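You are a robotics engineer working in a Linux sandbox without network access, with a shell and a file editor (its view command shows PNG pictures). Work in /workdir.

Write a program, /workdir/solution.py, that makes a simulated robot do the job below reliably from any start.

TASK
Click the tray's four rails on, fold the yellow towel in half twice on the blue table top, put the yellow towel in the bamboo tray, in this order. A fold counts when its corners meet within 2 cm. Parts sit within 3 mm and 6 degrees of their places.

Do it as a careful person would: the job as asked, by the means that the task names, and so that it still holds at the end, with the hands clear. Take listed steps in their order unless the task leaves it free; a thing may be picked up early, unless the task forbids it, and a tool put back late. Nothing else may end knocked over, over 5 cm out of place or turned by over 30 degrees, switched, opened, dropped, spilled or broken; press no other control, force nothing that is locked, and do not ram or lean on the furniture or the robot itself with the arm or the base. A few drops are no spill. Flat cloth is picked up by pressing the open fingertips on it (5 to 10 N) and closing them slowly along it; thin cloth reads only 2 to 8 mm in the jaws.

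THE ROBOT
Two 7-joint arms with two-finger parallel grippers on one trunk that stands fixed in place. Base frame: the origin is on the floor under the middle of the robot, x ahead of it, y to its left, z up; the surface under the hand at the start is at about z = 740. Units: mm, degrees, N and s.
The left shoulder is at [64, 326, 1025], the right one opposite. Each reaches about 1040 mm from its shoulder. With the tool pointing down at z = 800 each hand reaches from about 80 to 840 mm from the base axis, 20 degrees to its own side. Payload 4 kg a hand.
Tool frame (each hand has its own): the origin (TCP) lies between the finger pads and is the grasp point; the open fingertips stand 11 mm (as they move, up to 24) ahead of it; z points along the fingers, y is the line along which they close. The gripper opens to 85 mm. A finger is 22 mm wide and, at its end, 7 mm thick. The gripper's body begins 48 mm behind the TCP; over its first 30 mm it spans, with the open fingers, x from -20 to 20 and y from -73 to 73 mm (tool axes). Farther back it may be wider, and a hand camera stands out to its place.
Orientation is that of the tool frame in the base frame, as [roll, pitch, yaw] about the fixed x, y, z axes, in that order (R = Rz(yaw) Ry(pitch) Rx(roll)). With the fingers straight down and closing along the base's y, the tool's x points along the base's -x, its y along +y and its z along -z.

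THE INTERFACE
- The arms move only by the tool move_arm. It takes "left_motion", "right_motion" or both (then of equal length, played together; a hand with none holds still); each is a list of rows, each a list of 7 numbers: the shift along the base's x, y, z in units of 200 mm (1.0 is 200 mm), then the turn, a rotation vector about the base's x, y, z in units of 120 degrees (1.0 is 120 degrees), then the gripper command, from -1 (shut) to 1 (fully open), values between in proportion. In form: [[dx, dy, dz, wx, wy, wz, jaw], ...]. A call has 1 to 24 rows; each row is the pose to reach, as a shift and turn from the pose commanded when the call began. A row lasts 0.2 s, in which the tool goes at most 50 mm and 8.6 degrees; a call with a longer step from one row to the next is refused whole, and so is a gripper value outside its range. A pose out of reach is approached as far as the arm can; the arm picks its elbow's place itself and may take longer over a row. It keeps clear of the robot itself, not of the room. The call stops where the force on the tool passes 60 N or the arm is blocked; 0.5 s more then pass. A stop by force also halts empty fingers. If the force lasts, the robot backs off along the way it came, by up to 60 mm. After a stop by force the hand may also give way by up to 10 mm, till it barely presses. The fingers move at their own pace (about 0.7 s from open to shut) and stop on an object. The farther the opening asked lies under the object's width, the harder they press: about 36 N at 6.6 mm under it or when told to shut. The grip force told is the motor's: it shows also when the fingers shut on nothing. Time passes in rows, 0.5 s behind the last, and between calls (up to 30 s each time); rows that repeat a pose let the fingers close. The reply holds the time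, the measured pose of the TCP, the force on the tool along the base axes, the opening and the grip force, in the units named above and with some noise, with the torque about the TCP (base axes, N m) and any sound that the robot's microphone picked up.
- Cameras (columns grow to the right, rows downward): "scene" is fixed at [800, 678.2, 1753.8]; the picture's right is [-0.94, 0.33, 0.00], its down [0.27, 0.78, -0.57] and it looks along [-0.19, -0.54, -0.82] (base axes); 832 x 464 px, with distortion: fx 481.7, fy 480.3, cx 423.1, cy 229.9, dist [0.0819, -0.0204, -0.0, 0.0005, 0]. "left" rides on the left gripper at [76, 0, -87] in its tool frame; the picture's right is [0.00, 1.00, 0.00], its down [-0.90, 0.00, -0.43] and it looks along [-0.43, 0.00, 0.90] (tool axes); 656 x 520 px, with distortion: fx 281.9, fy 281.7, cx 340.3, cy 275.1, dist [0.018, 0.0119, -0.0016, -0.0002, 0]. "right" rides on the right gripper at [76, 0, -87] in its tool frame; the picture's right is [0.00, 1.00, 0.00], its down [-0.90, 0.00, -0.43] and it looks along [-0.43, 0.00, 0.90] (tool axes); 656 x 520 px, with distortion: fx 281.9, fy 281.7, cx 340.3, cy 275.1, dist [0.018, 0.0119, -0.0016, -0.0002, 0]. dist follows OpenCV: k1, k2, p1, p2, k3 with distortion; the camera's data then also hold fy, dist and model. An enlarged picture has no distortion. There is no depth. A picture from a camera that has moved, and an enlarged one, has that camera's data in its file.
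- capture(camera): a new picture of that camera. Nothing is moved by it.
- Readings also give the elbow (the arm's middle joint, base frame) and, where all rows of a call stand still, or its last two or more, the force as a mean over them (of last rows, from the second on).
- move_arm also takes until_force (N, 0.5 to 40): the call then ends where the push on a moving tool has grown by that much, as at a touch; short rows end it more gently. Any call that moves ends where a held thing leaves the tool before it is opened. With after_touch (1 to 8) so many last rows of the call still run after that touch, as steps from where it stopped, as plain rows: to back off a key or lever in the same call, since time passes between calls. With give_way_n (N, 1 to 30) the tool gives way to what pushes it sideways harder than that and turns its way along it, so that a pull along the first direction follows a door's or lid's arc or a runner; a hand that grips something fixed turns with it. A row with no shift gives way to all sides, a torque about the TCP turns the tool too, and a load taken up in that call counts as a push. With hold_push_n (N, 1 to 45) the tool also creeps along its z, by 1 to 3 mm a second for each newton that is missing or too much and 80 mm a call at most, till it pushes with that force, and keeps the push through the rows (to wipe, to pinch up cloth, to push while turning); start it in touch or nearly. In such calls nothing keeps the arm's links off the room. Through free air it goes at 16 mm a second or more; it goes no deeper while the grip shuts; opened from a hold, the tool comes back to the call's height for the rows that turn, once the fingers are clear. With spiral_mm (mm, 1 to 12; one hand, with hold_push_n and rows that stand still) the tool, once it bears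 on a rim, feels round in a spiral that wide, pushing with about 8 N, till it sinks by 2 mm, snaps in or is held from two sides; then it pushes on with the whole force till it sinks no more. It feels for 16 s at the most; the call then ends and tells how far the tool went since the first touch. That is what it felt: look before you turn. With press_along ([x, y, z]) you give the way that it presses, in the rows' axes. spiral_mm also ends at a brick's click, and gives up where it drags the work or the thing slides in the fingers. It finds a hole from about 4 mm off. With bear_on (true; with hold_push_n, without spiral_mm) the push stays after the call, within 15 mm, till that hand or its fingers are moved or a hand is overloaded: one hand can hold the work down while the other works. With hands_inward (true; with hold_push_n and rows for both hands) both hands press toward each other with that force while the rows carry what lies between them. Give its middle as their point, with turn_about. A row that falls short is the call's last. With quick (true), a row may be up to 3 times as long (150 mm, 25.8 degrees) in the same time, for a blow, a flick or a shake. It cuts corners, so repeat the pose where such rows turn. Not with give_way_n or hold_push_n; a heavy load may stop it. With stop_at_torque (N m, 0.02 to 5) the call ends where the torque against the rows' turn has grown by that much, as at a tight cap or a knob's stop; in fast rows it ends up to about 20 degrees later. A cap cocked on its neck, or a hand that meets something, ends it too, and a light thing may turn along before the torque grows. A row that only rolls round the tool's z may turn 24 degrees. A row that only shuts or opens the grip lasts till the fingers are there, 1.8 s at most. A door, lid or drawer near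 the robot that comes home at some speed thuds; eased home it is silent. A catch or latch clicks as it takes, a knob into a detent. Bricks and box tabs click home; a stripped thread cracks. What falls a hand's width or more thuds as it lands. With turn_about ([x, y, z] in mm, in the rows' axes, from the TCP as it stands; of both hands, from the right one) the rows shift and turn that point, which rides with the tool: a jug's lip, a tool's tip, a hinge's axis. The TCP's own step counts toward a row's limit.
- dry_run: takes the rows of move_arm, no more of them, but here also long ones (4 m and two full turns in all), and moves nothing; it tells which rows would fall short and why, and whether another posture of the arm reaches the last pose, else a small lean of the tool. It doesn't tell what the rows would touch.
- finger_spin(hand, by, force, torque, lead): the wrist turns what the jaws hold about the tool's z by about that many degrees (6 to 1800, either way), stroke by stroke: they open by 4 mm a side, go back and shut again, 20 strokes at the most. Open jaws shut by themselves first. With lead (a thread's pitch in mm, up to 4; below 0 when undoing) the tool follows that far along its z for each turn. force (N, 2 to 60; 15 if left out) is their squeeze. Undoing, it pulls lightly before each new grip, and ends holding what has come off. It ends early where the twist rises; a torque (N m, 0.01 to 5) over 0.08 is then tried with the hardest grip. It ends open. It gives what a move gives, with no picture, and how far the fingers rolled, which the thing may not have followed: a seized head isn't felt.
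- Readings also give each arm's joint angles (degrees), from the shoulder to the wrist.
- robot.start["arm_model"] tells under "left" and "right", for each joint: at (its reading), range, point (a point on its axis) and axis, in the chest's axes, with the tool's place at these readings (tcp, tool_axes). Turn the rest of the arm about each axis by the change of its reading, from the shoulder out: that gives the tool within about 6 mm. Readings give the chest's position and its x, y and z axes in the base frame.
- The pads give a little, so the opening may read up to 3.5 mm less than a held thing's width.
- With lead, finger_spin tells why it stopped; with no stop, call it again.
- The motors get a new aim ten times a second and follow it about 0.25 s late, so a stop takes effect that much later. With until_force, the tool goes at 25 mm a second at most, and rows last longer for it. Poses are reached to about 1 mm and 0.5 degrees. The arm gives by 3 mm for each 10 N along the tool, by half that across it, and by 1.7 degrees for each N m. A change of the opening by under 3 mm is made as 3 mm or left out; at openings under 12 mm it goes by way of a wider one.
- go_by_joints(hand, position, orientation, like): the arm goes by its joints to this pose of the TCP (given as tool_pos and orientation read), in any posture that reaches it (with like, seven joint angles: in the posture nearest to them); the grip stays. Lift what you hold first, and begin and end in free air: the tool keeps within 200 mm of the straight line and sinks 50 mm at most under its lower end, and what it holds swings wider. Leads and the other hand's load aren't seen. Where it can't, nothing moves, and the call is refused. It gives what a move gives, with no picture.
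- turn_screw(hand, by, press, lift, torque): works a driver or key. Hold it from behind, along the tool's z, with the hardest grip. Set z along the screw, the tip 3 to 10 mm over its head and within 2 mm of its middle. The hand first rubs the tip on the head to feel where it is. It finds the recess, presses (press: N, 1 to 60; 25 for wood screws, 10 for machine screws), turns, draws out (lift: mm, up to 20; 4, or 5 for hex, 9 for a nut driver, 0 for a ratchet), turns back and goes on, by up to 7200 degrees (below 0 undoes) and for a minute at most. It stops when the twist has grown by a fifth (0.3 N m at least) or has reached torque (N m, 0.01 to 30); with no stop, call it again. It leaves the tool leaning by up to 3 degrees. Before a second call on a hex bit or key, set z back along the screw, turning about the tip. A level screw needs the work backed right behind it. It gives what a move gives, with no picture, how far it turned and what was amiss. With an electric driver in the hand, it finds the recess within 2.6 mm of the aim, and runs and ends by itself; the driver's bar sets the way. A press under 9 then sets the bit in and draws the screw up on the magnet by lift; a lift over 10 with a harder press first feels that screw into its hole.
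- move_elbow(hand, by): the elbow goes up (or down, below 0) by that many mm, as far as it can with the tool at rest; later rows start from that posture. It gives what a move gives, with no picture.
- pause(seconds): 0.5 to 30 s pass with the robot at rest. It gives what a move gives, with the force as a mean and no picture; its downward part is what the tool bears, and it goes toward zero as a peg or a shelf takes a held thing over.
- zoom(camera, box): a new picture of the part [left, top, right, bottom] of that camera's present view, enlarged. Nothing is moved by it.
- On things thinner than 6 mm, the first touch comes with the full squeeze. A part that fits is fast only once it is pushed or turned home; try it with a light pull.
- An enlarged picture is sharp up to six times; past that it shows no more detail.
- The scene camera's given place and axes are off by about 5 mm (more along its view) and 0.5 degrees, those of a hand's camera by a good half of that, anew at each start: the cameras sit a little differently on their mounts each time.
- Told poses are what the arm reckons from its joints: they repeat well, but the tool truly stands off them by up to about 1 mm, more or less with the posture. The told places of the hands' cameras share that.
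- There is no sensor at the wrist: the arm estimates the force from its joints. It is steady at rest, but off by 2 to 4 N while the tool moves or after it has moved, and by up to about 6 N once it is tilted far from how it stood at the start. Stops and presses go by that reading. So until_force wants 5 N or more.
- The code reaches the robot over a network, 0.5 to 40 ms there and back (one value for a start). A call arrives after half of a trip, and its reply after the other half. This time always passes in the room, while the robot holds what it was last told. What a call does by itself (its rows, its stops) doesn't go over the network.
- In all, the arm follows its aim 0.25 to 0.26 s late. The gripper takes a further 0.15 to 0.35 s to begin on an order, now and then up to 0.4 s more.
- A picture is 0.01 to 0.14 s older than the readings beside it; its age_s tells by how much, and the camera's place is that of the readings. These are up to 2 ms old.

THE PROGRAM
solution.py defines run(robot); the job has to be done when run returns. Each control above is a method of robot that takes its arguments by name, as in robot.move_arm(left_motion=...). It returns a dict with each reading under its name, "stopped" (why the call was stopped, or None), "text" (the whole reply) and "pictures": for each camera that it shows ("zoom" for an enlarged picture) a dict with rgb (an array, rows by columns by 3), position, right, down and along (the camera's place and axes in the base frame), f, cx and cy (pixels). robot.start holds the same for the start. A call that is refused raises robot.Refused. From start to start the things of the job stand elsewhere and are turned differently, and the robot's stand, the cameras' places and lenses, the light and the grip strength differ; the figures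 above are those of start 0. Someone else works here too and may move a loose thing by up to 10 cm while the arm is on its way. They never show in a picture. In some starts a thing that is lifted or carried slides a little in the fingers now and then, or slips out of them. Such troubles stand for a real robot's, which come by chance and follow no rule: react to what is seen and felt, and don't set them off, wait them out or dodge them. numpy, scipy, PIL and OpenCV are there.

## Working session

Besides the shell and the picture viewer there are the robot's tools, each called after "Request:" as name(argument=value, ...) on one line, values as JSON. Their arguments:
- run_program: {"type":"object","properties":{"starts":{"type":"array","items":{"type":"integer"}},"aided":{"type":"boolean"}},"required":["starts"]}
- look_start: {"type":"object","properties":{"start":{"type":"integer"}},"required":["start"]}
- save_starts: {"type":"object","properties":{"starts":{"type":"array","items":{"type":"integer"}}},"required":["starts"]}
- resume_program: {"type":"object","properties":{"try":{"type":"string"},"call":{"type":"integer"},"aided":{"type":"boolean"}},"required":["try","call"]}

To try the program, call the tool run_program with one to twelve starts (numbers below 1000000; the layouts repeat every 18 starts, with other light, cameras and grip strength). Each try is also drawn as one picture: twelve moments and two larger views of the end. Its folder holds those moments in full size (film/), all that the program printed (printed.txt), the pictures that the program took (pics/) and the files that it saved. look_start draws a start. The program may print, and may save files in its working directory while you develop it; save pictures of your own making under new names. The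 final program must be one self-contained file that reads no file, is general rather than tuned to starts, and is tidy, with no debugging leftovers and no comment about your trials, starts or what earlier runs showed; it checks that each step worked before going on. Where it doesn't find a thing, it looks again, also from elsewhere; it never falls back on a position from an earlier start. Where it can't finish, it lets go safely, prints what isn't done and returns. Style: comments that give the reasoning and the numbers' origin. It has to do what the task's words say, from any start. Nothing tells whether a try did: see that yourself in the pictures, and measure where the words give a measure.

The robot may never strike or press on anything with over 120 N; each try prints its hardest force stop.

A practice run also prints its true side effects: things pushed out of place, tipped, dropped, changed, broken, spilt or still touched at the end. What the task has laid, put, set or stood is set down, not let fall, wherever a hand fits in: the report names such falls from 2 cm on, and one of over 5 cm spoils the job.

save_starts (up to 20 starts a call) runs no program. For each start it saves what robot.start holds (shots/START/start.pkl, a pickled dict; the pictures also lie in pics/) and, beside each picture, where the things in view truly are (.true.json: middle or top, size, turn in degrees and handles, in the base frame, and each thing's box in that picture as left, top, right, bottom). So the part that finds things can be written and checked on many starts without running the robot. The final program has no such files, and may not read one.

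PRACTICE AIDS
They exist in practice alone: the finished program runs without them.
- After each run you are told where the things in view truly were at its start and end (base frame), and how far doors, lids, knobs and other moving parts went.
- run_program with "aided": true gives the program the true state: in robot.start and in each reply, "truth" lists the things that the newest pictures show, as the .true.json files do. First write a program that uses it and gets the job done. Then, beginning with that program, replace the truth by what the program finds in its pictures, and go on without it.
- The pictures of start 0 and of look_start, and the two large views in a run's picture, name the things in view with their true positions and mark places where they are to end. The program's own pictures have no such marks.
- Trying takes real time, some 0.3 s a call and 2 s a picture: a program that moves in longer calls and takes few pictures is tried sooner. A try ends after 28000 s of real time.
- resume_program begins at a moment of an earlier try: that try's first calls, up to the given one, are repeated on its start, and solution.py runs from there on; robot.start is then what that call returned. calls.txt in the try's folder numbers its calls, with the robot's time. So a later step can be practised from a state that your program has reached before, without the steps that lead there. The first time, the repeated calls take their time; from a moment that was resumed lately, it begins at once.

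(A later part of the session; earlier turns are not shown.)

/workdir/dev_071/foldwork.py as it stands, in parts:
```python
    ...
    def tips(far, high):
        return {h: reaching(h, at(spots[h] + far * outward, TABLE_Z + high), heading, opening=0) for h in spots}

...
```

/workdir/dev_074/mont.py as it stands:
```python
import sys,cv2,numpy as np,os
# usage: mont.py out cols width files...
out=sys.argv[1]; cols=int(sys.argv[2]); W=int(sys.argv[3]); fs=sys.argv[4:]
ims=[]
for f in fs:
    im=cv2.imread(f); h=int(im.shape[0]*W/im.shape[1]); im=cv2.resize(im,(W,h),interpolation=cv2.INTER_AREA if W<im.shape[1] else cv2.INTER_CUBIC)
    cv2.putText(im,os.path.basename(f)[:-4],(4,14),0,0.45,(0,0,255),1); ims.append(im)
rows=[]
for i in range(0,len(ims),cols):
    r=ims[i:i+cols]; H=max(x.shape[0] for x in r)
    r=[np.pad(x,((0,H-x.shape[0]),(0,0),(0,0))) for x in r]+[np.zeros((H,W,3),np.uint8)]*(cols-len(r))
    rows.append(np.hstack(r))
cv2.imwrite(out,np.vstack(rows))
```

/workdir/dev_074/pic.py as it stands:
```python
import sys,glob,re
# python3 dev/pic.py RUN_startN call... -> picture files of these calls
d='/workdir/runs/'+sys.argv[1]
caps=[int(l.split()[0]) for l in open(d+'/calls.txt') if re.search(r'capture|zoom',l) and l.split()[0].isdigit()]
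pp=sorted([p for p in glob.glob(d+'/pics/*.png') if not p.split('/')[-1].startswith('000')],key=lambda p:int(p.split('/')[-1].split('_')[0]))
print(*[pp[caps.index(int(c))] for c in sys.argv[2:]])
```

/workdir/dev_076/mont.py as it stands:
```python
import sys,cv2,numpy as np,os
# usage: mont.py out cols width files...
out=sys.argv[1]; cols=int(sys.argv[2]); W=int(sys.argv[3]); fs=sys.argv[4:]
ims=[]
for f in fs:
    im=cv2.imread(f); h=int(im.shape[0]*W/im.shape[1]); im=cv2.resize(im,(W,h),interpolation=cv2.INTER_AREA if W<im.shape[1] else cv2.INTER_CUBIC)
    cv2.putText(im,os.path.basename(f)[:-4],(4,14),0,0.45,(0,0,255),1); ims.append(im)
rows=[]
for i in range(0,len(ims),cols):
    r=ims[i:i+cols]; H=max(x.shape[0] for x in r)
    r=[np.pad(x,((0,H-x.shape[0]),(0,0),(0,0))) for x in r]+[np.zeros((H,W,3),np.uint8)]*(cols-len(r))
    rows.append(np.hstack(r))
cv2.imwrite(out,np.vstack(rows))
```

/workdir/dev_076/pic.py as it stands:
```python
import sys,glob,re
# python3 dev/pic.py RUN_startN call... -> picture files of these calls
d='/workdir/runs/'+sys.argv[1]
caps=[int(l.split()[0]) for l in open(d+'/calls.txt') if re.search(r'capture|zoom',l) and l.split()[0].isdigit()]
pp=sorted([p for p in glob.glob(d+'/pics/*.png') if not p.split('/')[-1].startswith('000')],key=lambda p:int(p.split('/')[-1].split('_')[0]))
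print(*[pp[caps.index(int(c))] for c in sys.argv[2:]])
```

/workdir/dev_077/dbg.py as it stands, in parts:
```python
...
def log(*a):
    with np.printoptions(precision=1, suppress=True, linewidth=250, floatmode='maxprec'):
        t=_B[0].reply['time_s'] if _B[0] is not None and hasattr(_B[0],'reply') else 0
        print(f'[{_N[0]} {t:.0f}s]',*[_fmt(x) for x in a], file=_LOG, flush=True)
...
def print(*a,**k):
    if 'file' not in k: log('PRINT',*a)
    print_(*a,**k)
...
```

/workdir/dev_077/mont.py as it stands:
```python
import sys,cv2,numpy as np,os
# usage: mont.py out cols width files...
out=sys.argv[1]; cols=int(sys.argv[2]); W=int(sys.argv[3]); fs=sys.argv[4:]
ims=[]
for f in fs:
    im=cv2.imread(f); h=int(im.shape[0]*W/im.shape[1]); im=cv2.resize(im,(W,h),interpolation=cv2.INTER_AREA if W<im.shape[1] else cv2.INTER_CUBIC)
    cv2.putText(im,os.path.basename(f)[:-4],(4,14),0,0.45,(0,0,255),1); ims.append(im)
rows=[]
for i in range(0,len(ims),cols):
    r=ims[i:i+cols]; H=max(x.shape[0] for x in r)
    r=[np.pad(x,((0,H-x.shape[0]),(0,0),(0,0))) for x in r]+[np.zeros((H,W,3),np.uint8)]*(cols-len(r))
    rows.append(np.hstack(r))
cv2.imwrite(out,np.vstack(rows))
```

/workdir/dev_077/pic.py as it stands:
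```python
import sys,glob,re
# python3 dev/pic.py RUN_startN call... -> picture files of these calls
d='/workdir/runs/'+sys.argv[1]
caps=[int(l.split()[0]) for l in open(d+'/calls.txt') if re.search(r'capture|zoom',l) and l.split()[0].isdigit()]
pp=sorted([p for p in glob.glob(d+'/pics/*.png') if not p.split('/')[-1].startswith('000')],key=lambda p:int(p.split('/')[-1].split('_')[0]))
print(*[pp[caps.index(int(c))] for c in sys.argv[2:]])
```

View /workdir/pics/m.png

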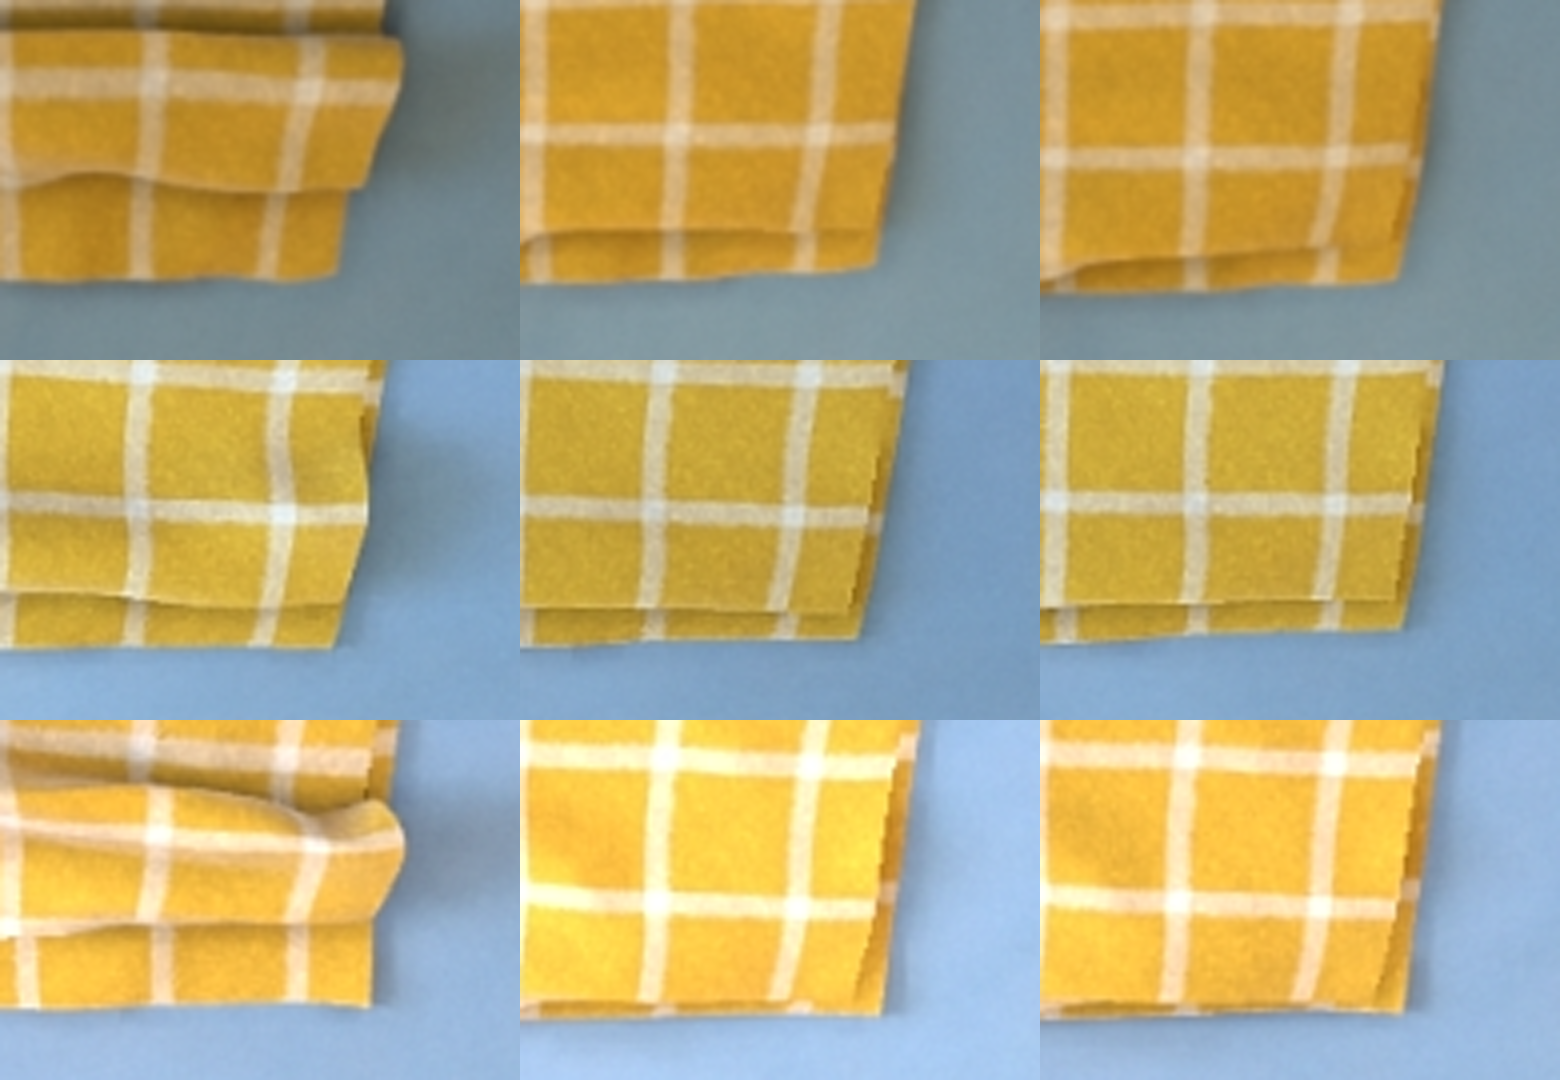

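```bash
cd /workdir; head -c 600 runs/084_start201/joints.txt; echo; wc runs/084_start201/joints.txt; ls runs/084_start201/film; python3 dev/mont.py pics/m.png 4 480 $(python3 dev/pic.py 084_start201 284 288 300 312); sed -n 1,67p dev/dbg.py | cut -c1-200
```

```text
1 go_by_joints 8 [521, 283, 1207] [6, 20, 0, 53, 0, 103, -6] [202, 321, 1421] [526, -342, 1017] [-39, 39, -70, 82, 37, 84, 150] [256, -502, 1355]
2 go_by_joints 17 [521, 283, 1207] [6, 20, 0, 53, 0, 103, -5] [202, 321, 1421] [522, -284, 1207] [6, 20, 0, 52, 0, 104, -6] [203, -321, 1420]
3 move_arm 17 [521, 283, 1207] [6, 20, 0, 53, 0, 103, -5] [202, 321, 1421] [522, -284, 1207] [6, 20, 0, 52, 0, 104, -6] [203, -321, 1420]
7 move_arm 19 [399, 400, 1020] [-7, 7, 5, 104, -1, 69, 12] [112, 342, 1442] [546, -386, 1188] [-6, 25, 2, 49, -1, 104, 7] [235, -353, 1407]
10 move_arm 21 [401, 400, 1020] [-
  275  7975 39520 runs/084_start201/joints.txt
00_0s.png
01_49s.png
02_98s.png
03_139s.png
04_217s.png
05_301s.png
06_388s.png
07_489s.png
08_512s.png
09_531s.png
10_593s.png
11_603s.png


# ---- development only
import time as _time, pickle as _pickle, json as _json, functools as _ft, traceback as _tb
_LOG = open('log.txt', 'w'); _B=[None]; _N=[0]; _TRUTH=[[]]
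def log(*a):
    with np.printoptions(precision=1, suppress=True, linewidth=250, floatmode='maxprec'):
        t=_B[0].reply['time_s'] if _B[0] is not None and hasattr(_B[0],'reply') else 0
        print(f'[{_N[0]} {t:.0f}s]',*[_fmt(x) for x in a], file=_LOG, flush=True)
def _fmt(x):
    if isinstance(x,(float,np.floating)): return f'{x:.2f}' if abs(x)<10 else f'{x:.1f}'
    if isinstance(x,(tuple,list)): return '('+' '.join(str(_fmt(y)) for y in x)+')'
    if isinstance(x,np.ndarray) and x.size>24: return f'<{x.shape}>'
    if isinstance(x,(View,Bench)): return ''
    return x
print_=print
def print(*a,**k):
    if 'file' not in k: log('PRINT',*a)
    print_(*a,**k)
def truth(name,r=None):
    return [t for t in (_TRUTH[0] if r is None else r.get('truth', [])) if name in t['name'] and 'centre' in t]
class _Robot:
    def __init__(s,r): s.r=r; s.start=r.start; s.Refused=r.Refused
    def __getattr__(s,n):
        f=getattr(s.r,n)
        def g(**k):
            _N[0]+=1; r=f(**k)
            if n in('capture','zoom'): _TRUTH[0]=r.get('truth',[])
            elif n!='dry_run':
                st=r.get('stopped')
                print_(_N[0],n,round(r['time_s']),*[np.round(r[h+k]).astype(int).tolist() for h in HANDS for k in('_tool_pos','_joint angles','_elbow')],file=_J,flush=True)
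                if n=='go_by_joints' and _N[0]>2: log('  reset',k['hand'])
                if (st and 'as much as was asked' not in st) or r.get('heard'): log('  STOP' if st else '  heard',(st or '').replace('; the commanded pose is now the measured one','')[:200],r.get('hea
                if 'out of reach' in r['text']: log('  REACH',[l for l in r['text'].split('\n') if 'out of reach' in l or 'joint angles' in l],_B[0].q)
            return r
        return g
_init=Bench.__init__
def _i(self,robot): _B[0]=self; _init(self,_Robot(robot))
Bench.__init__=_i
def trace(*names,after=None):
    for n in names:
        def mk(n,f):
            def g(*a,**k):
                if after is None: log('>',n,*a[1:])
                r=f(*a,**k)
                if after is not None: log('<',n,r,*after(r,*a))
                return r
            return g
        globals()[n]=mk(n,globals()[n])
def brief(A,h,tag=''):
    log('  ',tag,h,A.q[h],'w',A.width(h),'F',np.array(A.reply[h+'_ft_force']))
def joints(A): log('    joints',np.round(A.reply['left_joint angles']),np.round(A.reply['right_joint angles']))
def _near(name,p):
    T=truth(name)
    if not T: return None
    t=min(T,key=lambda t:dist(t['centre'][:2],p[:2])); return (np.array(t['centre']),t['yaw'],t['tilt'])
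trace('move_rail','hand_over','seat_rail','drag_tray','set_down')
trace('measure_rail',after=lambda r,b,h,g:[h,'true',r and _near('rail',r.middle)])
trace('calibrate_on_tray',after=lambda r,b,h:[b.tray,b.mount[h][:3],10*b.mount[h][3:],'true',_near('bamboo',b.tray),'table',b.table])
trace('rail_in_hand',after=lambda r,v,q,l:['true',(lambda t:t and ((t[0][:2]-q[:2])@way(q[3]),(t[0][:2]-q[:2])@across(way(q[3])),q[2]-t[0][2],t[2]))(_near('rail',q)),'tray',_B[0].tray,_near('bamboo',q
trace('check_rails',after=lambda r,b:[b.filled])
_J=open('joints.txt','w')
def zoom(bench,point,mm=120):
    p=bench.robot.capture(camera='scene')['pictures']['scene']
    R=np.array([p['right'],p['down'],p['along']]); c=R@(np.array(point,float)-p['position'])
    u,v=p['cx']+p['f']*c[0]/c[2],p['cy']+p['f']*c[1]/c[2]; r=mm*p['f']/c[2]
    return bench.robot.zoom(camera='scene',box=[int(u-r),int(v-r*.7),int(u+r),int(v+r*.7)])
```

View /workdir/pics/m.png

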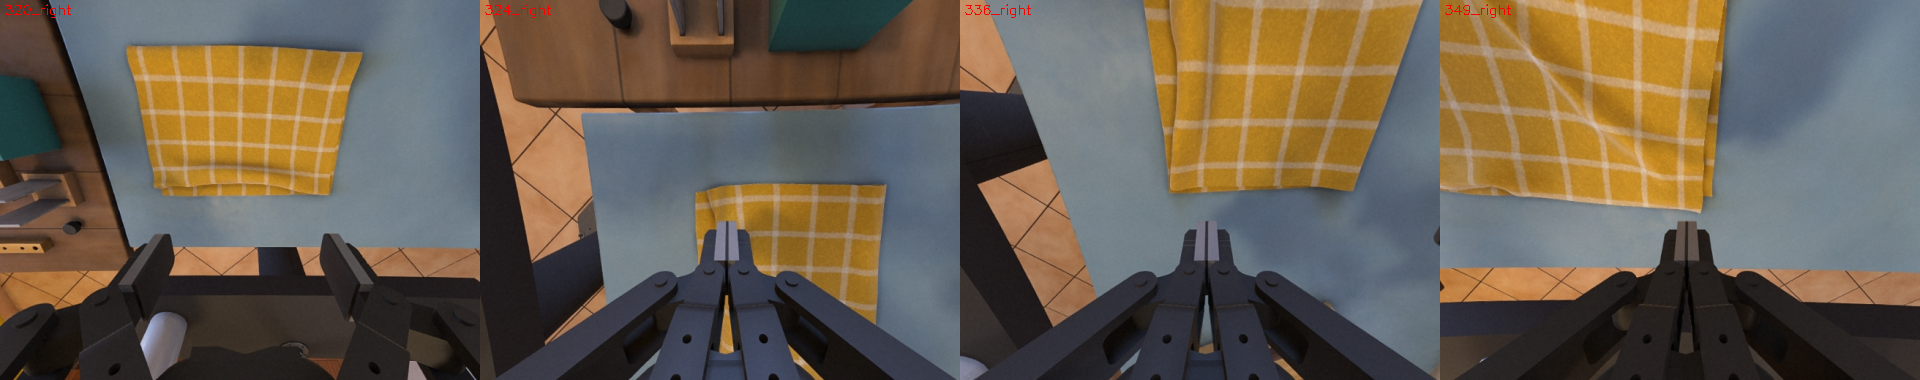

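```bash
cd /workdir; f(){ awk -v a=$2 -v b=$3 '$1>=a && $1<=b' runs/$1/joints.txt | sed -E 's/\] \[[^]]*\] \[[^]]*\]/]/g' | tr '\n' '|'; echo; }; f 084_start201 289 292; f 084_start201 301 304; f 084_start201 337 340;  for s in 191 192 198; do n=$(grep -a FOLD1 runs/084_start$s/log.txt | head -1 | tr -d '[' | cut -d' ' -f1); f 084_start$s $((n+17)) $((n+20)); done
```

```text
289 move_arm 399 [626, 271, 775] [462, 266, 772]|290 move_arm 400 [626, 271, 766] [462, 267, 768]|291 move_arm 402 [628, 270, 766] [462, 267, 768]|292 move_arm 404 [628, 270, 766] [438, 266, 768]|
301 move_arm 413 [622, -7, 775] [464, -5, 775]|302 move_arm 415 [624, -8, 766] [465, -6, 766]|303 move_arm 416 [625, -9, 766] [465, -6, 766]|304 move_arm 418 [624, -10, 766] [443, -5, 767]|
337 move_arm 456 [601, -13, 774] [438, -11, 773]|338 move_arm 458 [601, -13, 766] [438, -10, 766]|339 move_arm 460 [603, -14, 766] [438, -10, 766]|340 move_arm 461 [603, -14, 766] [411, -11, 766]|
268 move_arm 371 [634, -45, 774] [473, -43, 775]|269 move_arm 373 [634, -45, 767] [474, -43, 767]|270 move_arm 374 [635, -46, 767] [474, -43, 767]|271 move_arm 376 [634, -47, 767] [451, -42, 767]|
381 move_arm 512 [642, -18, 774] [481, -20, 773]|382 move_arm 514 [644, -19, 766] [482, -19, 767]|383 move_arm 515 [646, -20, 766] [482, -19, 767]|384 move_arm 517 [645, -20, 766] [456, -19, 767]|
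429 move_arm 577 [640, -1, 774] [479, -3, 774]|430 move_arm 579 [640, -1, 766] [479, -3, 767]|431 move_arm 580 [642, -2, 766] [479, -3, 767]|432 move_arm 582 [642, -2, 766] [451, -2, 766]|
```

```bash
cd /workdir; cat > /tmp/z.py <<'E'
import re,sys,glob,json,numpy as np
C=lambda l:np.array(json.loads(re.search(r'\[\[.*?\]\]',l).group(0)),float)
for run in ('077','084'):
 for d in sorted(glob.glob(f'/workdir/runs/{run}_*')):
    L=open(d+'/log.txt').read().split('\n'); out=''; n=0
    for i,l in enumerate(L):
        if 'TRIAL (' in l: held=C(L[i+1])[:,2]; tr=l.split('TRIAL')[1].replace('crease',''); n+=1
        if 'FOLD1' in l:
            c=C(L[i-1]); o=np.argsort(c[:,1]); order=[*sorted(o[:2],key=lambda k:held[k]),*sorted(o[2:],key=lambda k:held[k])]; f1=l.split('FOLD1')[1][:28]
        if 'IRON1' in l:
            c=C(L[i-1])[order]; out+=' L%3d R%3d '%(c[3,0]-c[2,0],c[1,0]-c[0,0]); last=l.split('IRON1')[1][:28]
    if out: print(d[-3:],n,tr.ljust(28),out,f1,last)
E
python3 /tmp/z.py
```

```text
175 3  (0.93 -4.00)  (3.00 3.00)    L  3 R  6   [325.2 229.9 317.4 226.3] [  [321.  227.8 321.6 227.7] [
177 7  (0.82 -20.0)  (4.00 21.0)    L 11 R 12   [323.3 230.5 318.1 225.6] [  [320.3 229.  322.  227.5] [
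178 3  (0.90 -2.00)  (-2.00 2.00)   L 10 R  5   [324.7 226.  319.1 228. ] [  [319.6 226.6 320.9 228. ] [
179 1  (0.88 0.00)  (2.00 1.00)     L  5 R  2   [324.4 230.1 315.3 224.5] [  [318.5 226.6 322.6 226.1] [
181 4  (0.93 -12.0)  (0.00 -2.00)   L  3 R 30   [320.9 230.  320.8 226.4] [  [319.1 226.  322.6 228.3] [
182 2  (0.89 -6.00)  (0.00 -2.00)   L  6 R -1   [326.4 228.8 317.9 222.3] [  [320.9 227.6 319.3 224.3] [
183 2  (0.91 -1.50)  (2.00 2.00)    L  5 R 19   [328.1 229.5 321.9 218.3] [  [324.  227.8 325.6 219.7] [
185 2  (0.93 -1.00)  (3.00 3.00)    L  4 R-12   [323.7 230.5 314.9 214.3] [  [319.8 227.9 321.5 218.4] [
188 3  (0.91 -5.00)  (3.00 1.00)    L  5 R  7   [327.9 228.9 316.6 225.1] [  [319.7 225.8 319.  227.3] [
190 2  (0.91 -1.50)  (0.00 3.00)    L  8 R -3   [317.8 225.3 321.3 225.5] [  [318.1 226.1 322.8 226.8] [
191 4  (0.82 3.00)  (-1.00 -3.00)   L 11 R -3  L  9 R -2   [313.1 231.2 310.3 225.7] [  [313.8 224.1 322.  225. ] [
192 2  (0.89 -3.00)  (2.00 0.00)    L 12 R -4  L 10 R -5   [325.8 231.3 320.  225.8] [  [320.8 225.9 324.4 229.6] [
193 2  (0.89 -2.00)  (2.00 2.00)    L  6 R  7  L  3 R  6   [324.7 228.6 316.1 225.4] [  [318.  223.3 320.1 226.7] [
194 2  (0.88 -4.50)  (0.00 -1.00)   L  5 R 31  L  2 R 30   [325.4 228.2 312.4 226.5] [  [320.2 225.9 322.3 226.5] [
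195 2  (0.90 -6.00)  (-1.00 0.00)   L 16 R -1  L 14 R -2   [324.2 229.5 323.  227.5] [  [319.  224.4 319.8 227.5] [
196 2  (0.87 -1.00)  (-2.00 -2.00)  L  6 R -1  L  4 R -2   [321.2 228.  316.9 225.8] [  [317.  222.2 320.2 228.2] [
197 2  (0.91 -4.00)  (1.00 0.00)    L  7 R  2  L  5 R  2   [324.4 227.9 320.9 225.8] [  [319.  225.7 321.8 226.7] [
198 2  (0.91 -2.00)  (3.00 1.00)    L 12 R -1  L 11 R -1   [321.2 228.6 320.4 226. ] [  [315.6 227.3 323.6 227.2] [
199 2  (0.90 -5.50)  (-1.00 0.00)   L  4 R -2  L  3 R -1   [324.9 228.7 318.1 226.2] [  [318.8 225.1 322.2 227.3] [
200 4  (0.87 6.50)  (-3.00 -2.00)   L  0 R 21  L  1 R 20   [319.4 227.1 320.4 216.4] [  [317.2 227.1 326.6 217.7] [
201 3  (0.91 4.00)  (-1.00 0.00)    L  2 R-22  L  0 R-24   [322.1 228.8 322.5 221. ] [  [313.9 224.9 329.5 232.3] [
202 2  (0.89 2.00)  (-1.00 3.00)    L 11 R 26  L 11 R 27   [318.2 225.  321.7 224.6] [  [317.2 224.6 321.1 223.9] [
```

```bash
cd /workdir; python3 dev/an7.py 084_start191 084_start192 084_start193 084_start195 084_start196 084_start198 | grep -a "^084\|pinched\|carried\|down\| off" | cut -c1-130
```

```text
084_start191
  pinched   P2t (  3  12  -2) P1b ( -4   5   3) P1t ( -6  11   2) P2b-tip (-35 -106   1)10.4 7.90  32
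  carried   P2t (  9   2  -3) P1b ( -1  -5   1) P1t ( -6  -3  23) P2b-tip (-20   3 -111)7.60 7.20  237
  down      P2t (  3   2  -2) P1b (  1   0   3) P1t ( -3  12   2) P2b-tip (-35 -83  -9)7.20 7.20  52
  off       P2t (  4   2  -2) P1b (  2   0   3) P1t ( -2  12   2) P2b-tip (-39 -101 -90)50.4 50.0  32
084_start192
  pinched   P2t (  6   7  -2) P1b (  1   0   4) P1t ( -2   6   6) P2b-tip (-35 -101   0)8.80 9.70  34
  carried   P2t ( 10   7  -5) P1b (  0  -6   2) P1t ( -4 -19  16) P2b-tip (-19   4 -110)7.70 7.90  233
  down      P2t (  6  -2  -1) P1b (  3  -1   6) P1t (  2   3   6) P2b-tip (-34 -93 -13)7.30 7.90  55
  off       P2t (  6  -2  -1) P1b (  3  -1   6) P1t (  1   3   6) P2b-tip (-33 -123 -90)50.4 50.4  30
084_start193
  pinched   P2t (  4  13   0) P1b (  0   2   3) P1t (  4   1   5) P2b-tip (-34 -94  -2)7.20 8.00  37
  carried   P2t (  4   1   4) P1b ( -3  -8   3) P1t (  6 -11   4) P2b-tip (-21   6 -99)6.40 6.80  237
  down      P2t (  2   7  -1) P1b (  1   0   3) P1t (  9  -3   4) P2b-tip (-22 -93 -10)6.40 6.80  54
  off       P2t (  2   8  -1) P1b (  1   0   4) P1t (  9  -3   4) P2b-tip (-22 -115 -91)50.0 50.4  35
084_start195
  pinched   P2t ( 17   1   0) P1b (  1   0   3) P1t ( -2  14   2) P2b-tip (-31 -103  -1)9.20 8.40  33
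  carried   P2t ( 11  -1  -1) P1b (  0  -5   3) P1t ( -3 -12  21) P2b-tip (-23   4 -113)7.20 7.20  236
  down      P2t ( 11   0  -1) P1b (  4  -1   4) P1t (  0  14   2) P2b-tip (-29 -107 -10)7.20 7.20  52
  off       P2t ( 10   0   0) P1b (  3  -1   5) P1t ( -1  15   3) P2b-tip (-34 -123 -92)49.9 50.9  33
084_start196
  pinched   P2t ( -1  24   0) P1b (  2  -2   3) P1t ( -7  13   5) P2b-tip (-28 -103  -2)8.50 8.10  33
  carried   P2t (  2   7  16) P1b (  2  -4   3) P1t ( -9  -6  30) P2b-tip (-18  -3 -114)7.20 7.50  236
  down      P2t (-10  18   0) P1b (  3  -1   3) P1t (-10  15   5) P2b-tip (-18 -108 -12)6.80 7.20  55
  off       P2t (-10  18   0) P1b (  3  -1   3) P1t ( -9  15   5) P2b-tip (-18 -133 -92)50.1 50.1  32
084_start198
  pinched   P2t (  3  11  -1) P1b ( -2   5   4) P1t ( -3  15   3) P2b-tip (-35 -108  -1)6.80 10.9  33
  carried   P2t (  4   2   0) P1b ( -3  -4   5) P1t ( -7  -5  22) P2b-tip (-21   2 -115)6.50 7.10  235
  down      P2t (  0   1  -2) P1b ( -1   2   3) P1t ( -4  11   2) P2b-tip (-30 -103 -10)6.10 7.10  53
  off       P2t (  0   2  -2) P1b ( -2   2   3) P1t ( -5  11   2) P2b-tip (-32 -126 -91)50.0 50.0  32
```

```bash
cd /workdir; cat > /tmp/z.py <<'E'
import re,sys,glob,json,numpy as np
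C=lambda l:np.array(json.loads(re.search(r'\[\[.*?\]\]',l).group(0)),float)
fr=lambda a:np.array([[np.cos(np.radians(a)),np.sin(np.radians(a))],[-np.sin(np.radians(a)),np.cos(np.radians(a))]])
S=lambda v:'('+' '.join('%3d'%x for x in np.round(v))+')'
mx=lambda c:np.linalg.norm(c[:,None]-c,axis=2).max()
for run in ('074','077','084'):
 for d in sorted(glob.glob(f'/workdir/runs/{run}_*')):
    L=open(d+'/log.txt').read().split('\n'); out=''; cs=[]
    for i,l in enumerate(L):
        if 'carried' in l and not out: cs=[]; tips=C(l.split('tips')[1])[:,:2]
        if 'corners (' in l and 'pinched' not in L[i-1]: cs.append(np.array([float(x) for x in re.findall(r'-?\d+\.?\d*',l.split('corners')[1])]).reshape(2,2))
        if 'TRIAL 0.9' in l:
            out=d[-3:]+' '+' '.join('L-R'+S((c[0]-c[1])@fr(65).T)+' L-tip'+S((c[0]-tips[0])@fr(65).T)+' R-tip'+S((c[1]-tips[1])@fr(65).T) for c in cs[-1:])+' n%d'%len(cs)+' tipdist %d'%np.linalg.norm(tips[0]-tips[1])+l.split('crease')[1]
        if out and 'FOLD2' in l: out+=' F2 %d'%mx(C(L[i-1]))+l.split('FOLD2')[1][:50]
        if out and 'STOWED' in l: out+=' END %d'%mx(C(L[i-1]))
    if out: print(out)
E
python3 /tmp/z.py
```

```text
144 L-R(221   1) L-tip( 32 132) R-tip(-29 130) n1 tipdist 160 (162.5 167.5) F2 22 [160.8 239.2 169.3 225.3] [4.9 5.6 5.6 2.9] 0.20 END 11
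145 L-R(216  -2) L-tip( 23 120) R-tip(-31 121) n1 tipdist 162 (166.5 188.5) F2 33 [162.6 238.4 170.7 224.1] [6.4 7.8 7.8 4.6] 2.45 END 50
151 L-R(204  -3) L-tip( 73 109) R-tip( 24 112) n1 tipdist 155 (152.5 181.5) F2 165 [165.4 239.1 209.8 249.2] [ 6.8  7.6 57.3 57.3] 1 END 218
155 L-R(211 -11) L-tip(  2 108) R-tip(-43 119) n1 tipdist 166 (165.5 162.5) F2 20 [163.1 234.7 170.6 223.4] [4.3 7.1 7.1 5.7] 3.04 END 39
157 L-R(193  19) L-tip( 34 113) R-tip(  1  94) n1 tipdist 160 (169.5 197.5) F2 97 [167.2 248.8 191.3 254.7] [45.2  7.7 27.2 45.2] 3
159 L-R(219 -10) L-tip(  9 119) R-tip(-46 129) n1 tipdist 164 (163.5 161.5) F2 16 [155.7 234.7 174.3 234.9] [3.3 9.3 9.3 3.8] 2.28 END 159
160 L-R(222   5) L-tip( 31 129) R-tip(-30 122) n1 tipdist 161 (156.5 99.5) F2 12 [151.4 234.1 170.  227.8] [4.9 6.6 6.6 5.8] 0.09 END 10
175 L-R(220  10) L-tip( 31 127) R-tip(-19 117) n1 tipdist 170 (158.5 176.5) F2 19 [167.8 232.4 159.8 246.2] [20.3  6.9  6.9 20.3] 9 END 35
177 L-R(221  11) L-tip( 53 103) R-tip(-26  91) n1 tipdist 141 (164.5 182.5) F2 71 [162.8 238.2 169.7 229.5] [ 4.6 11.9 11.9  4.6] 6 END 65
178 L-R(221 -20) L-tip(  4 108) R-tip(-50 127) n2 tipdist 167 (158.5 107.5) F2 12 [153.7 237.3 170.4 226.3] [ 5.  14.5 14.5  3.5] 9 END 20
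179 L-R(205   7) L-tip( 16 118) R-tip(-53 110) n1 tipdist 135 (152.5 196.5) F2 42 [151.3 240.5 182.1 224.9] [ 9.3 11.3 15.1 15.1] 3 END 48
181 L-R(222 -12) L-tip(  8 105) R-tip(-45 116) n1 tipdist 168 (166.5 184.5) F2 20 [163.  238.8 172.5 227.5] [ 5.1 13.6 13.6  5.9] 5 END 23
182 L-R(225  -4) L-tip(  9 110) R-tip(-46 114) n1 tipdist 169 (164.5 163.5) F2 19 [162.6 229.8 171.4 227.5] [4.3 7.4 7.4 3.4] 0.60  END 28
183 L-R(218  -2) L-tip( 17 117) R-tip(-55 118) n1 tipdist 145 (152.5 141.5) F2 33 [142.5 238.7 176.1 239.6] [ 3.4  8.7 13.8 13.8] 0 END 40
185 L-R(220   4) L-tip( 25 124) R-tip(-37 120) n1 tipdist 158 (163.5 160.5) F2 15 [160.1 236.  173.  226.6] [4.3 5.7 6.6 6.6] 6.86  END 16
188 L-R(222  -5) L-tip( 22 112) R-tip(-38 118) n1 tipdist 161 (163.5 158.5) F2 11 [161.6 235.8 170.3 231.9] [4.8 9.1 9.1 4.7] 3.04  END 18
190 L-R(216  -8) L-tip( 14 101) R-tip(-43 110) n1 tipdist 159 (163.5 163.5) F2 14 [158.9 234.3 171.2 227.6] [2.8 6.3 6.3 5.4] 0.78  END 33
191 L-R(219 -14) L-tip( 12 112) R-tip(-41 126) n1 tipdist 165 (163.5 158.5) F2 12 [158.9 232.8 169.3 227.2] [3.6 9.2 9.2 4.7] 2.84  END 12
192 L-R(223  -9) L-tip( 23 115) R-tip(-40 123) n1 tipdist 160 (161.5 102.5) F2 10 [155.5 236.2 170.5 230.5] [2.9 8.4 8.4 5.4] 0.15  END 9
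193 L-R(221  -7) L-tip( 17 107) R-tip(-37 112) n1 tipdist 167 (159.5 111.5) F2 13 [160.9 236.2 168.6 227.6] [5.  7.9 7.9 4.4] 2.49  END 13
194 L-R(210  -5) L-tip(  4  99) R-tip(-40 103) n1 tipdist 165 (162.5 185.5) F2 38 [163.4 234.9 167.  226.2] [8.7 6.2 6.2 8.7] 4.29  END 25
195 L-R(223   7) L-tip( 39 134) R-tip(-23 129) n1 tipdist 161 (162.5 121.5) F2 16 [160.7 234.8 166.6 226.5] [4.1 9.2 9.2 4.8] 7.50  END 18
196 L-R(215   9) L-tip( 33 121) R-tip(-22 112) n1 tipdist 160 (163.5 95.5) F2 25 [155.9 237.1 169.5 223.6] [4.7 8.4 8.4 6.9] 7.03  END 23
197 L-R(217 -19) L-tip(  3 102) R-tip(-44 122) n1 tipdist 170 (168.5 156.5) F2 16 [162.1 237.3 169.7 228.8] [4.2 9.6 9.6 2.8] 2.93  END 9
198 L-R(222  -3) L-tip( 17 110) R-tip(-41 113) n1 tipdist 165 (160.5 172.5) F2 11 [158.7 233.9 171.4 229.2] [2.9 9.8 9.8 3.9] 0.56  END 12
199 L-R(203  22) L-tip( 29 153) R-tip( -7 131) n1 tipdist 166 (163.5 162.5) F2 15 [160.6 234.5 161.3 236.6] [10.4  5.8 11.1 11.1] 1 END 47
200 L-R(220 -11) L-tip( 27 116) R-tip(-40 127) n1 tipdist 152 (162.5 174.5) F2 14 [157.7 233.4 164.2 232.4] [4.6 7.  8.2 8.2] 9.51  END 20
201 L-R(219 -23) L-tip( 15 111) R-tip(-32 133) n1 tipdist 172 (173.5 94.5) F2 38 [164.  238.1 169.5 226.7] [12.5  5.2 11.  11. ] 3 END 180
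202 L-R(219 -14) L-tip( 12 112) R-tip(-44 125) n1 tipdist 163 (160.5 158.5) F2 14 [157.5 231.5 169.9 226.2] [ 2.4 10.3 10.3  4.2] 3 END 11
```

```bash
cd /workdir; cat > /tmp/z.py <<'E'
import re,sys,glob,json,numpy as np
C=lambda l:np.array(json.loads(re.search(r'\[\[.*?\]\]',l).group(0)),float)
S=lambda v:'('+' '.join('%3d'%x for x in np.round(v))+')'
for run in ('076','077','084'):
 for d in sorted(glob.glob(f'/workdir/runs/{run}_*')):
    L=open(d+'/log.txt').read().split('\n'); out=d[-3:]
    for i,l in enumerate(L):
        if 'corners (' in l and 'pinched' not in L[i-1]:
            c=np.array([float(x) for x in re.findall(r'-?\d+\.?\d*',l.split('corners')[1])]).reshape(2,2); out+=S(c[0]-c[1])
        if 'TRIAL (' in l: held=C(L[i+1])[:,2]; out+=l.split('crease')[1].replace('.00','').replace('.0','').replace('(','<').replace(')','>')
        if 'FOLD1' in l:
            c=C(L[i-1]); o=np.argsort(c[:,1]); order=[*sorted(o[:2],key=lambda k:held[k]),*sorted(o[2:],key=lambda k:held[k])]
        if 'IRON1' in l:
            c=C(L[i-1])[order]; print(out[-110:].ljust(110),'R',S((c[1]-c[0])[:2]),'L',S((c[3]-c[2])[:2])); break
E
python3 /tmp/z.py
```

```text
163(  3 312) <-2 -2>                                                                                           R (  8  20) L ( 12   8)
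164(-15 306) <5 -2>(  0 308) <-4 -2>(  0 308) <-2 -2>                                                          R (  0  15) L ( 17   6)
165(  7 311) <19 6>( -3 314) <-1 4>( -2 312) <-1 3>                                                            R (  3   3) L (  7   2)
166( -2 307) <-2 -12>( -2 306) <-1 2>                                                                          R (-10   4) L ( 37  -5)
167(-13 308) <1 1>                                                                                             R ( -3  11) L ( 12   9)
168(  6 312) <4 -1>(  1 314) <-4 1>(  1 313) <-2 0>                                                            R ( -3  10) L (  8   6)
169( -5 309) <12 3>( -8 308) <2 0>                                                                             R ( -1   9) L (  7   8)
170( -1 312) <3 2>                                                                                             R ( 23  10) L ( 11   3)
172( -3 312) <-1 -1>                                                                                           R (  2  -1) L (  8  -2)
173(-10 305) <-2 -6>(  3 308) <-6 -4>(  4 308) <-6 -4>                                                         R ( 37  21) L (  6   0)
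174(-10 313) <5 -6>(-12 314) <3 4>(-12 314) <-3 -11>                                                           R ( 11   1) L (  5   2)
175(  0 311) <11 0>( -3 311) <2 5>( -2 312) <3 3>                                                              R (  6   0) L (  3   0)
308) <6 -37>( -2 308) <7 22>( -2 309) <4 8>( -1 308) <-2 -34>( -1 309) <3 22>( -2 308) <6 -26>( -2 309) <4 21> R ( 12   1) L ( 11   1)
178(  2 312) <10 0>(  1 311) <-4 2>(  1 310) <-2 2>                                                            R (  5   4) L ( 10   3)
179(  1 315) <2 1>                                                                                             R (  2   5) L (  5   4)
181( -9 309) <9 -4>( -8 310) <5 1>( -8 310) <7 0>( -9 310) <0 -2>                                              R ( 30   5) L (  3   2)
182( 13 302) <7 -5>(-14 306) <0 -2>                                                                            R ( -1   1) L (  6   3)
183(  8 306) <7 4>( -7 308) <2 2>                                                                              R ( 19   7) L (  5   3)
185(  0 309) <10 8>( -1 309) <3 3>                                                                             R (-12  16) L (  4   0)
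188( -5 308) <7 -1>( -5 307) <4 2>( -4 307) <3 1>                                                              R (  7   0) L (  5   1)
190(  2 310) <7 4>( -2 311) <0 3>                                                                              R ( -3   3) L (  8   3)
191( -4 308) <-7 -2>( 11 309) <-5 -2>( 11 310) <-2 -4>( 12 309) <-1 -3>                                        R ( -3   6) L ( 11  -6)
192(-22 315) <5 -1>( -9 315) <2 0>                                                                             R ( -4   6) L ( 12   4)
193(  0 312) <3 -1>(  0 311) <2 2>                                                                             R (  7  -2) L (  6  -2)
194( -6 309) <5 -4>( -6 309) <0 -1>                                                                            R ( 31   4) L (  5  -1)
195( -4 316) <9 -3>( -4 314) <-1 0>                                                                            R ( -1   6) L ( 16   5)
196(-19 308) <-1 -3>(  0 312) <-2 -2>                                                                          R ( -1  -3) L (  6  -3)
197( -2 311) <9 1>( -2 310) <1 0>                                                                              R (  2   4) L (  7   6)
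198(  1 312) <8 4>( -4 313) <3 1>                                                                              R ( -1   4) L ( 12   4)
199( -1 313) <10 -1>( -6 315) <-1 0>                                                                           R ( -2   6) L (  4   3)
200( 14 308) <-3 1>( -1 311) <-2 5>( -1 310) <-4 -2>( -2 311) <-3 -2>                                          R ( 21  10) L (  0   6)
201(  2 310) <2 4>(  1 310) <0 6>(  0 310) <-1 0>                                                              R (-22  12) L (  2   7)
202(  3 309) <0 4>(  1 308) <-1 3>                                                                             R ( 26   5) L ( 11   4)
```

```bash
cd /workdir; grep -a -n "TRIAL (" runs/077_start177/log.txt | cut -c1-70; c=$(grep -a "TRIAL (" runs/077_start177/log.txt | tr -d '[' | cut -d' ' -f1 | head -3 | tr '\n' ' '); c2=$(grep -a "TRIAL (" runs/084_start201/log.txt | tr -d '[' | cut -d' ' -f1 | head -3 | tr '\n' ' '); python3 dev/mont.py pics/m.png 3 560 $(python3 dev/pic.py 077_start177 $c) $(python3 dev/pic.py 084_start201 $c2)
```

```text
47:[339 480s] TRIAL (0.88 0.00) crease (6.00 -37.0)
50:[349 491s] TRIAL (0.80 -20.0) crease (7.00 22.0)
53:[359 502s] TRIAL (0.87 -12.5) crease (4.00 8.00)
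56:[369 513s] TRIAL (0.91 -10.5) crease (-2.00 -34.0)
59:[379 523s] TRIAL (0.81 -20.0) crease (3.00 22.0)
62:[389 535s] TRIAL (0.88 -10.5) crease (6.00 -26.0)
65:[399 546s] TRIAL (0.82 -20.0) crease (4.00 21.0)
```

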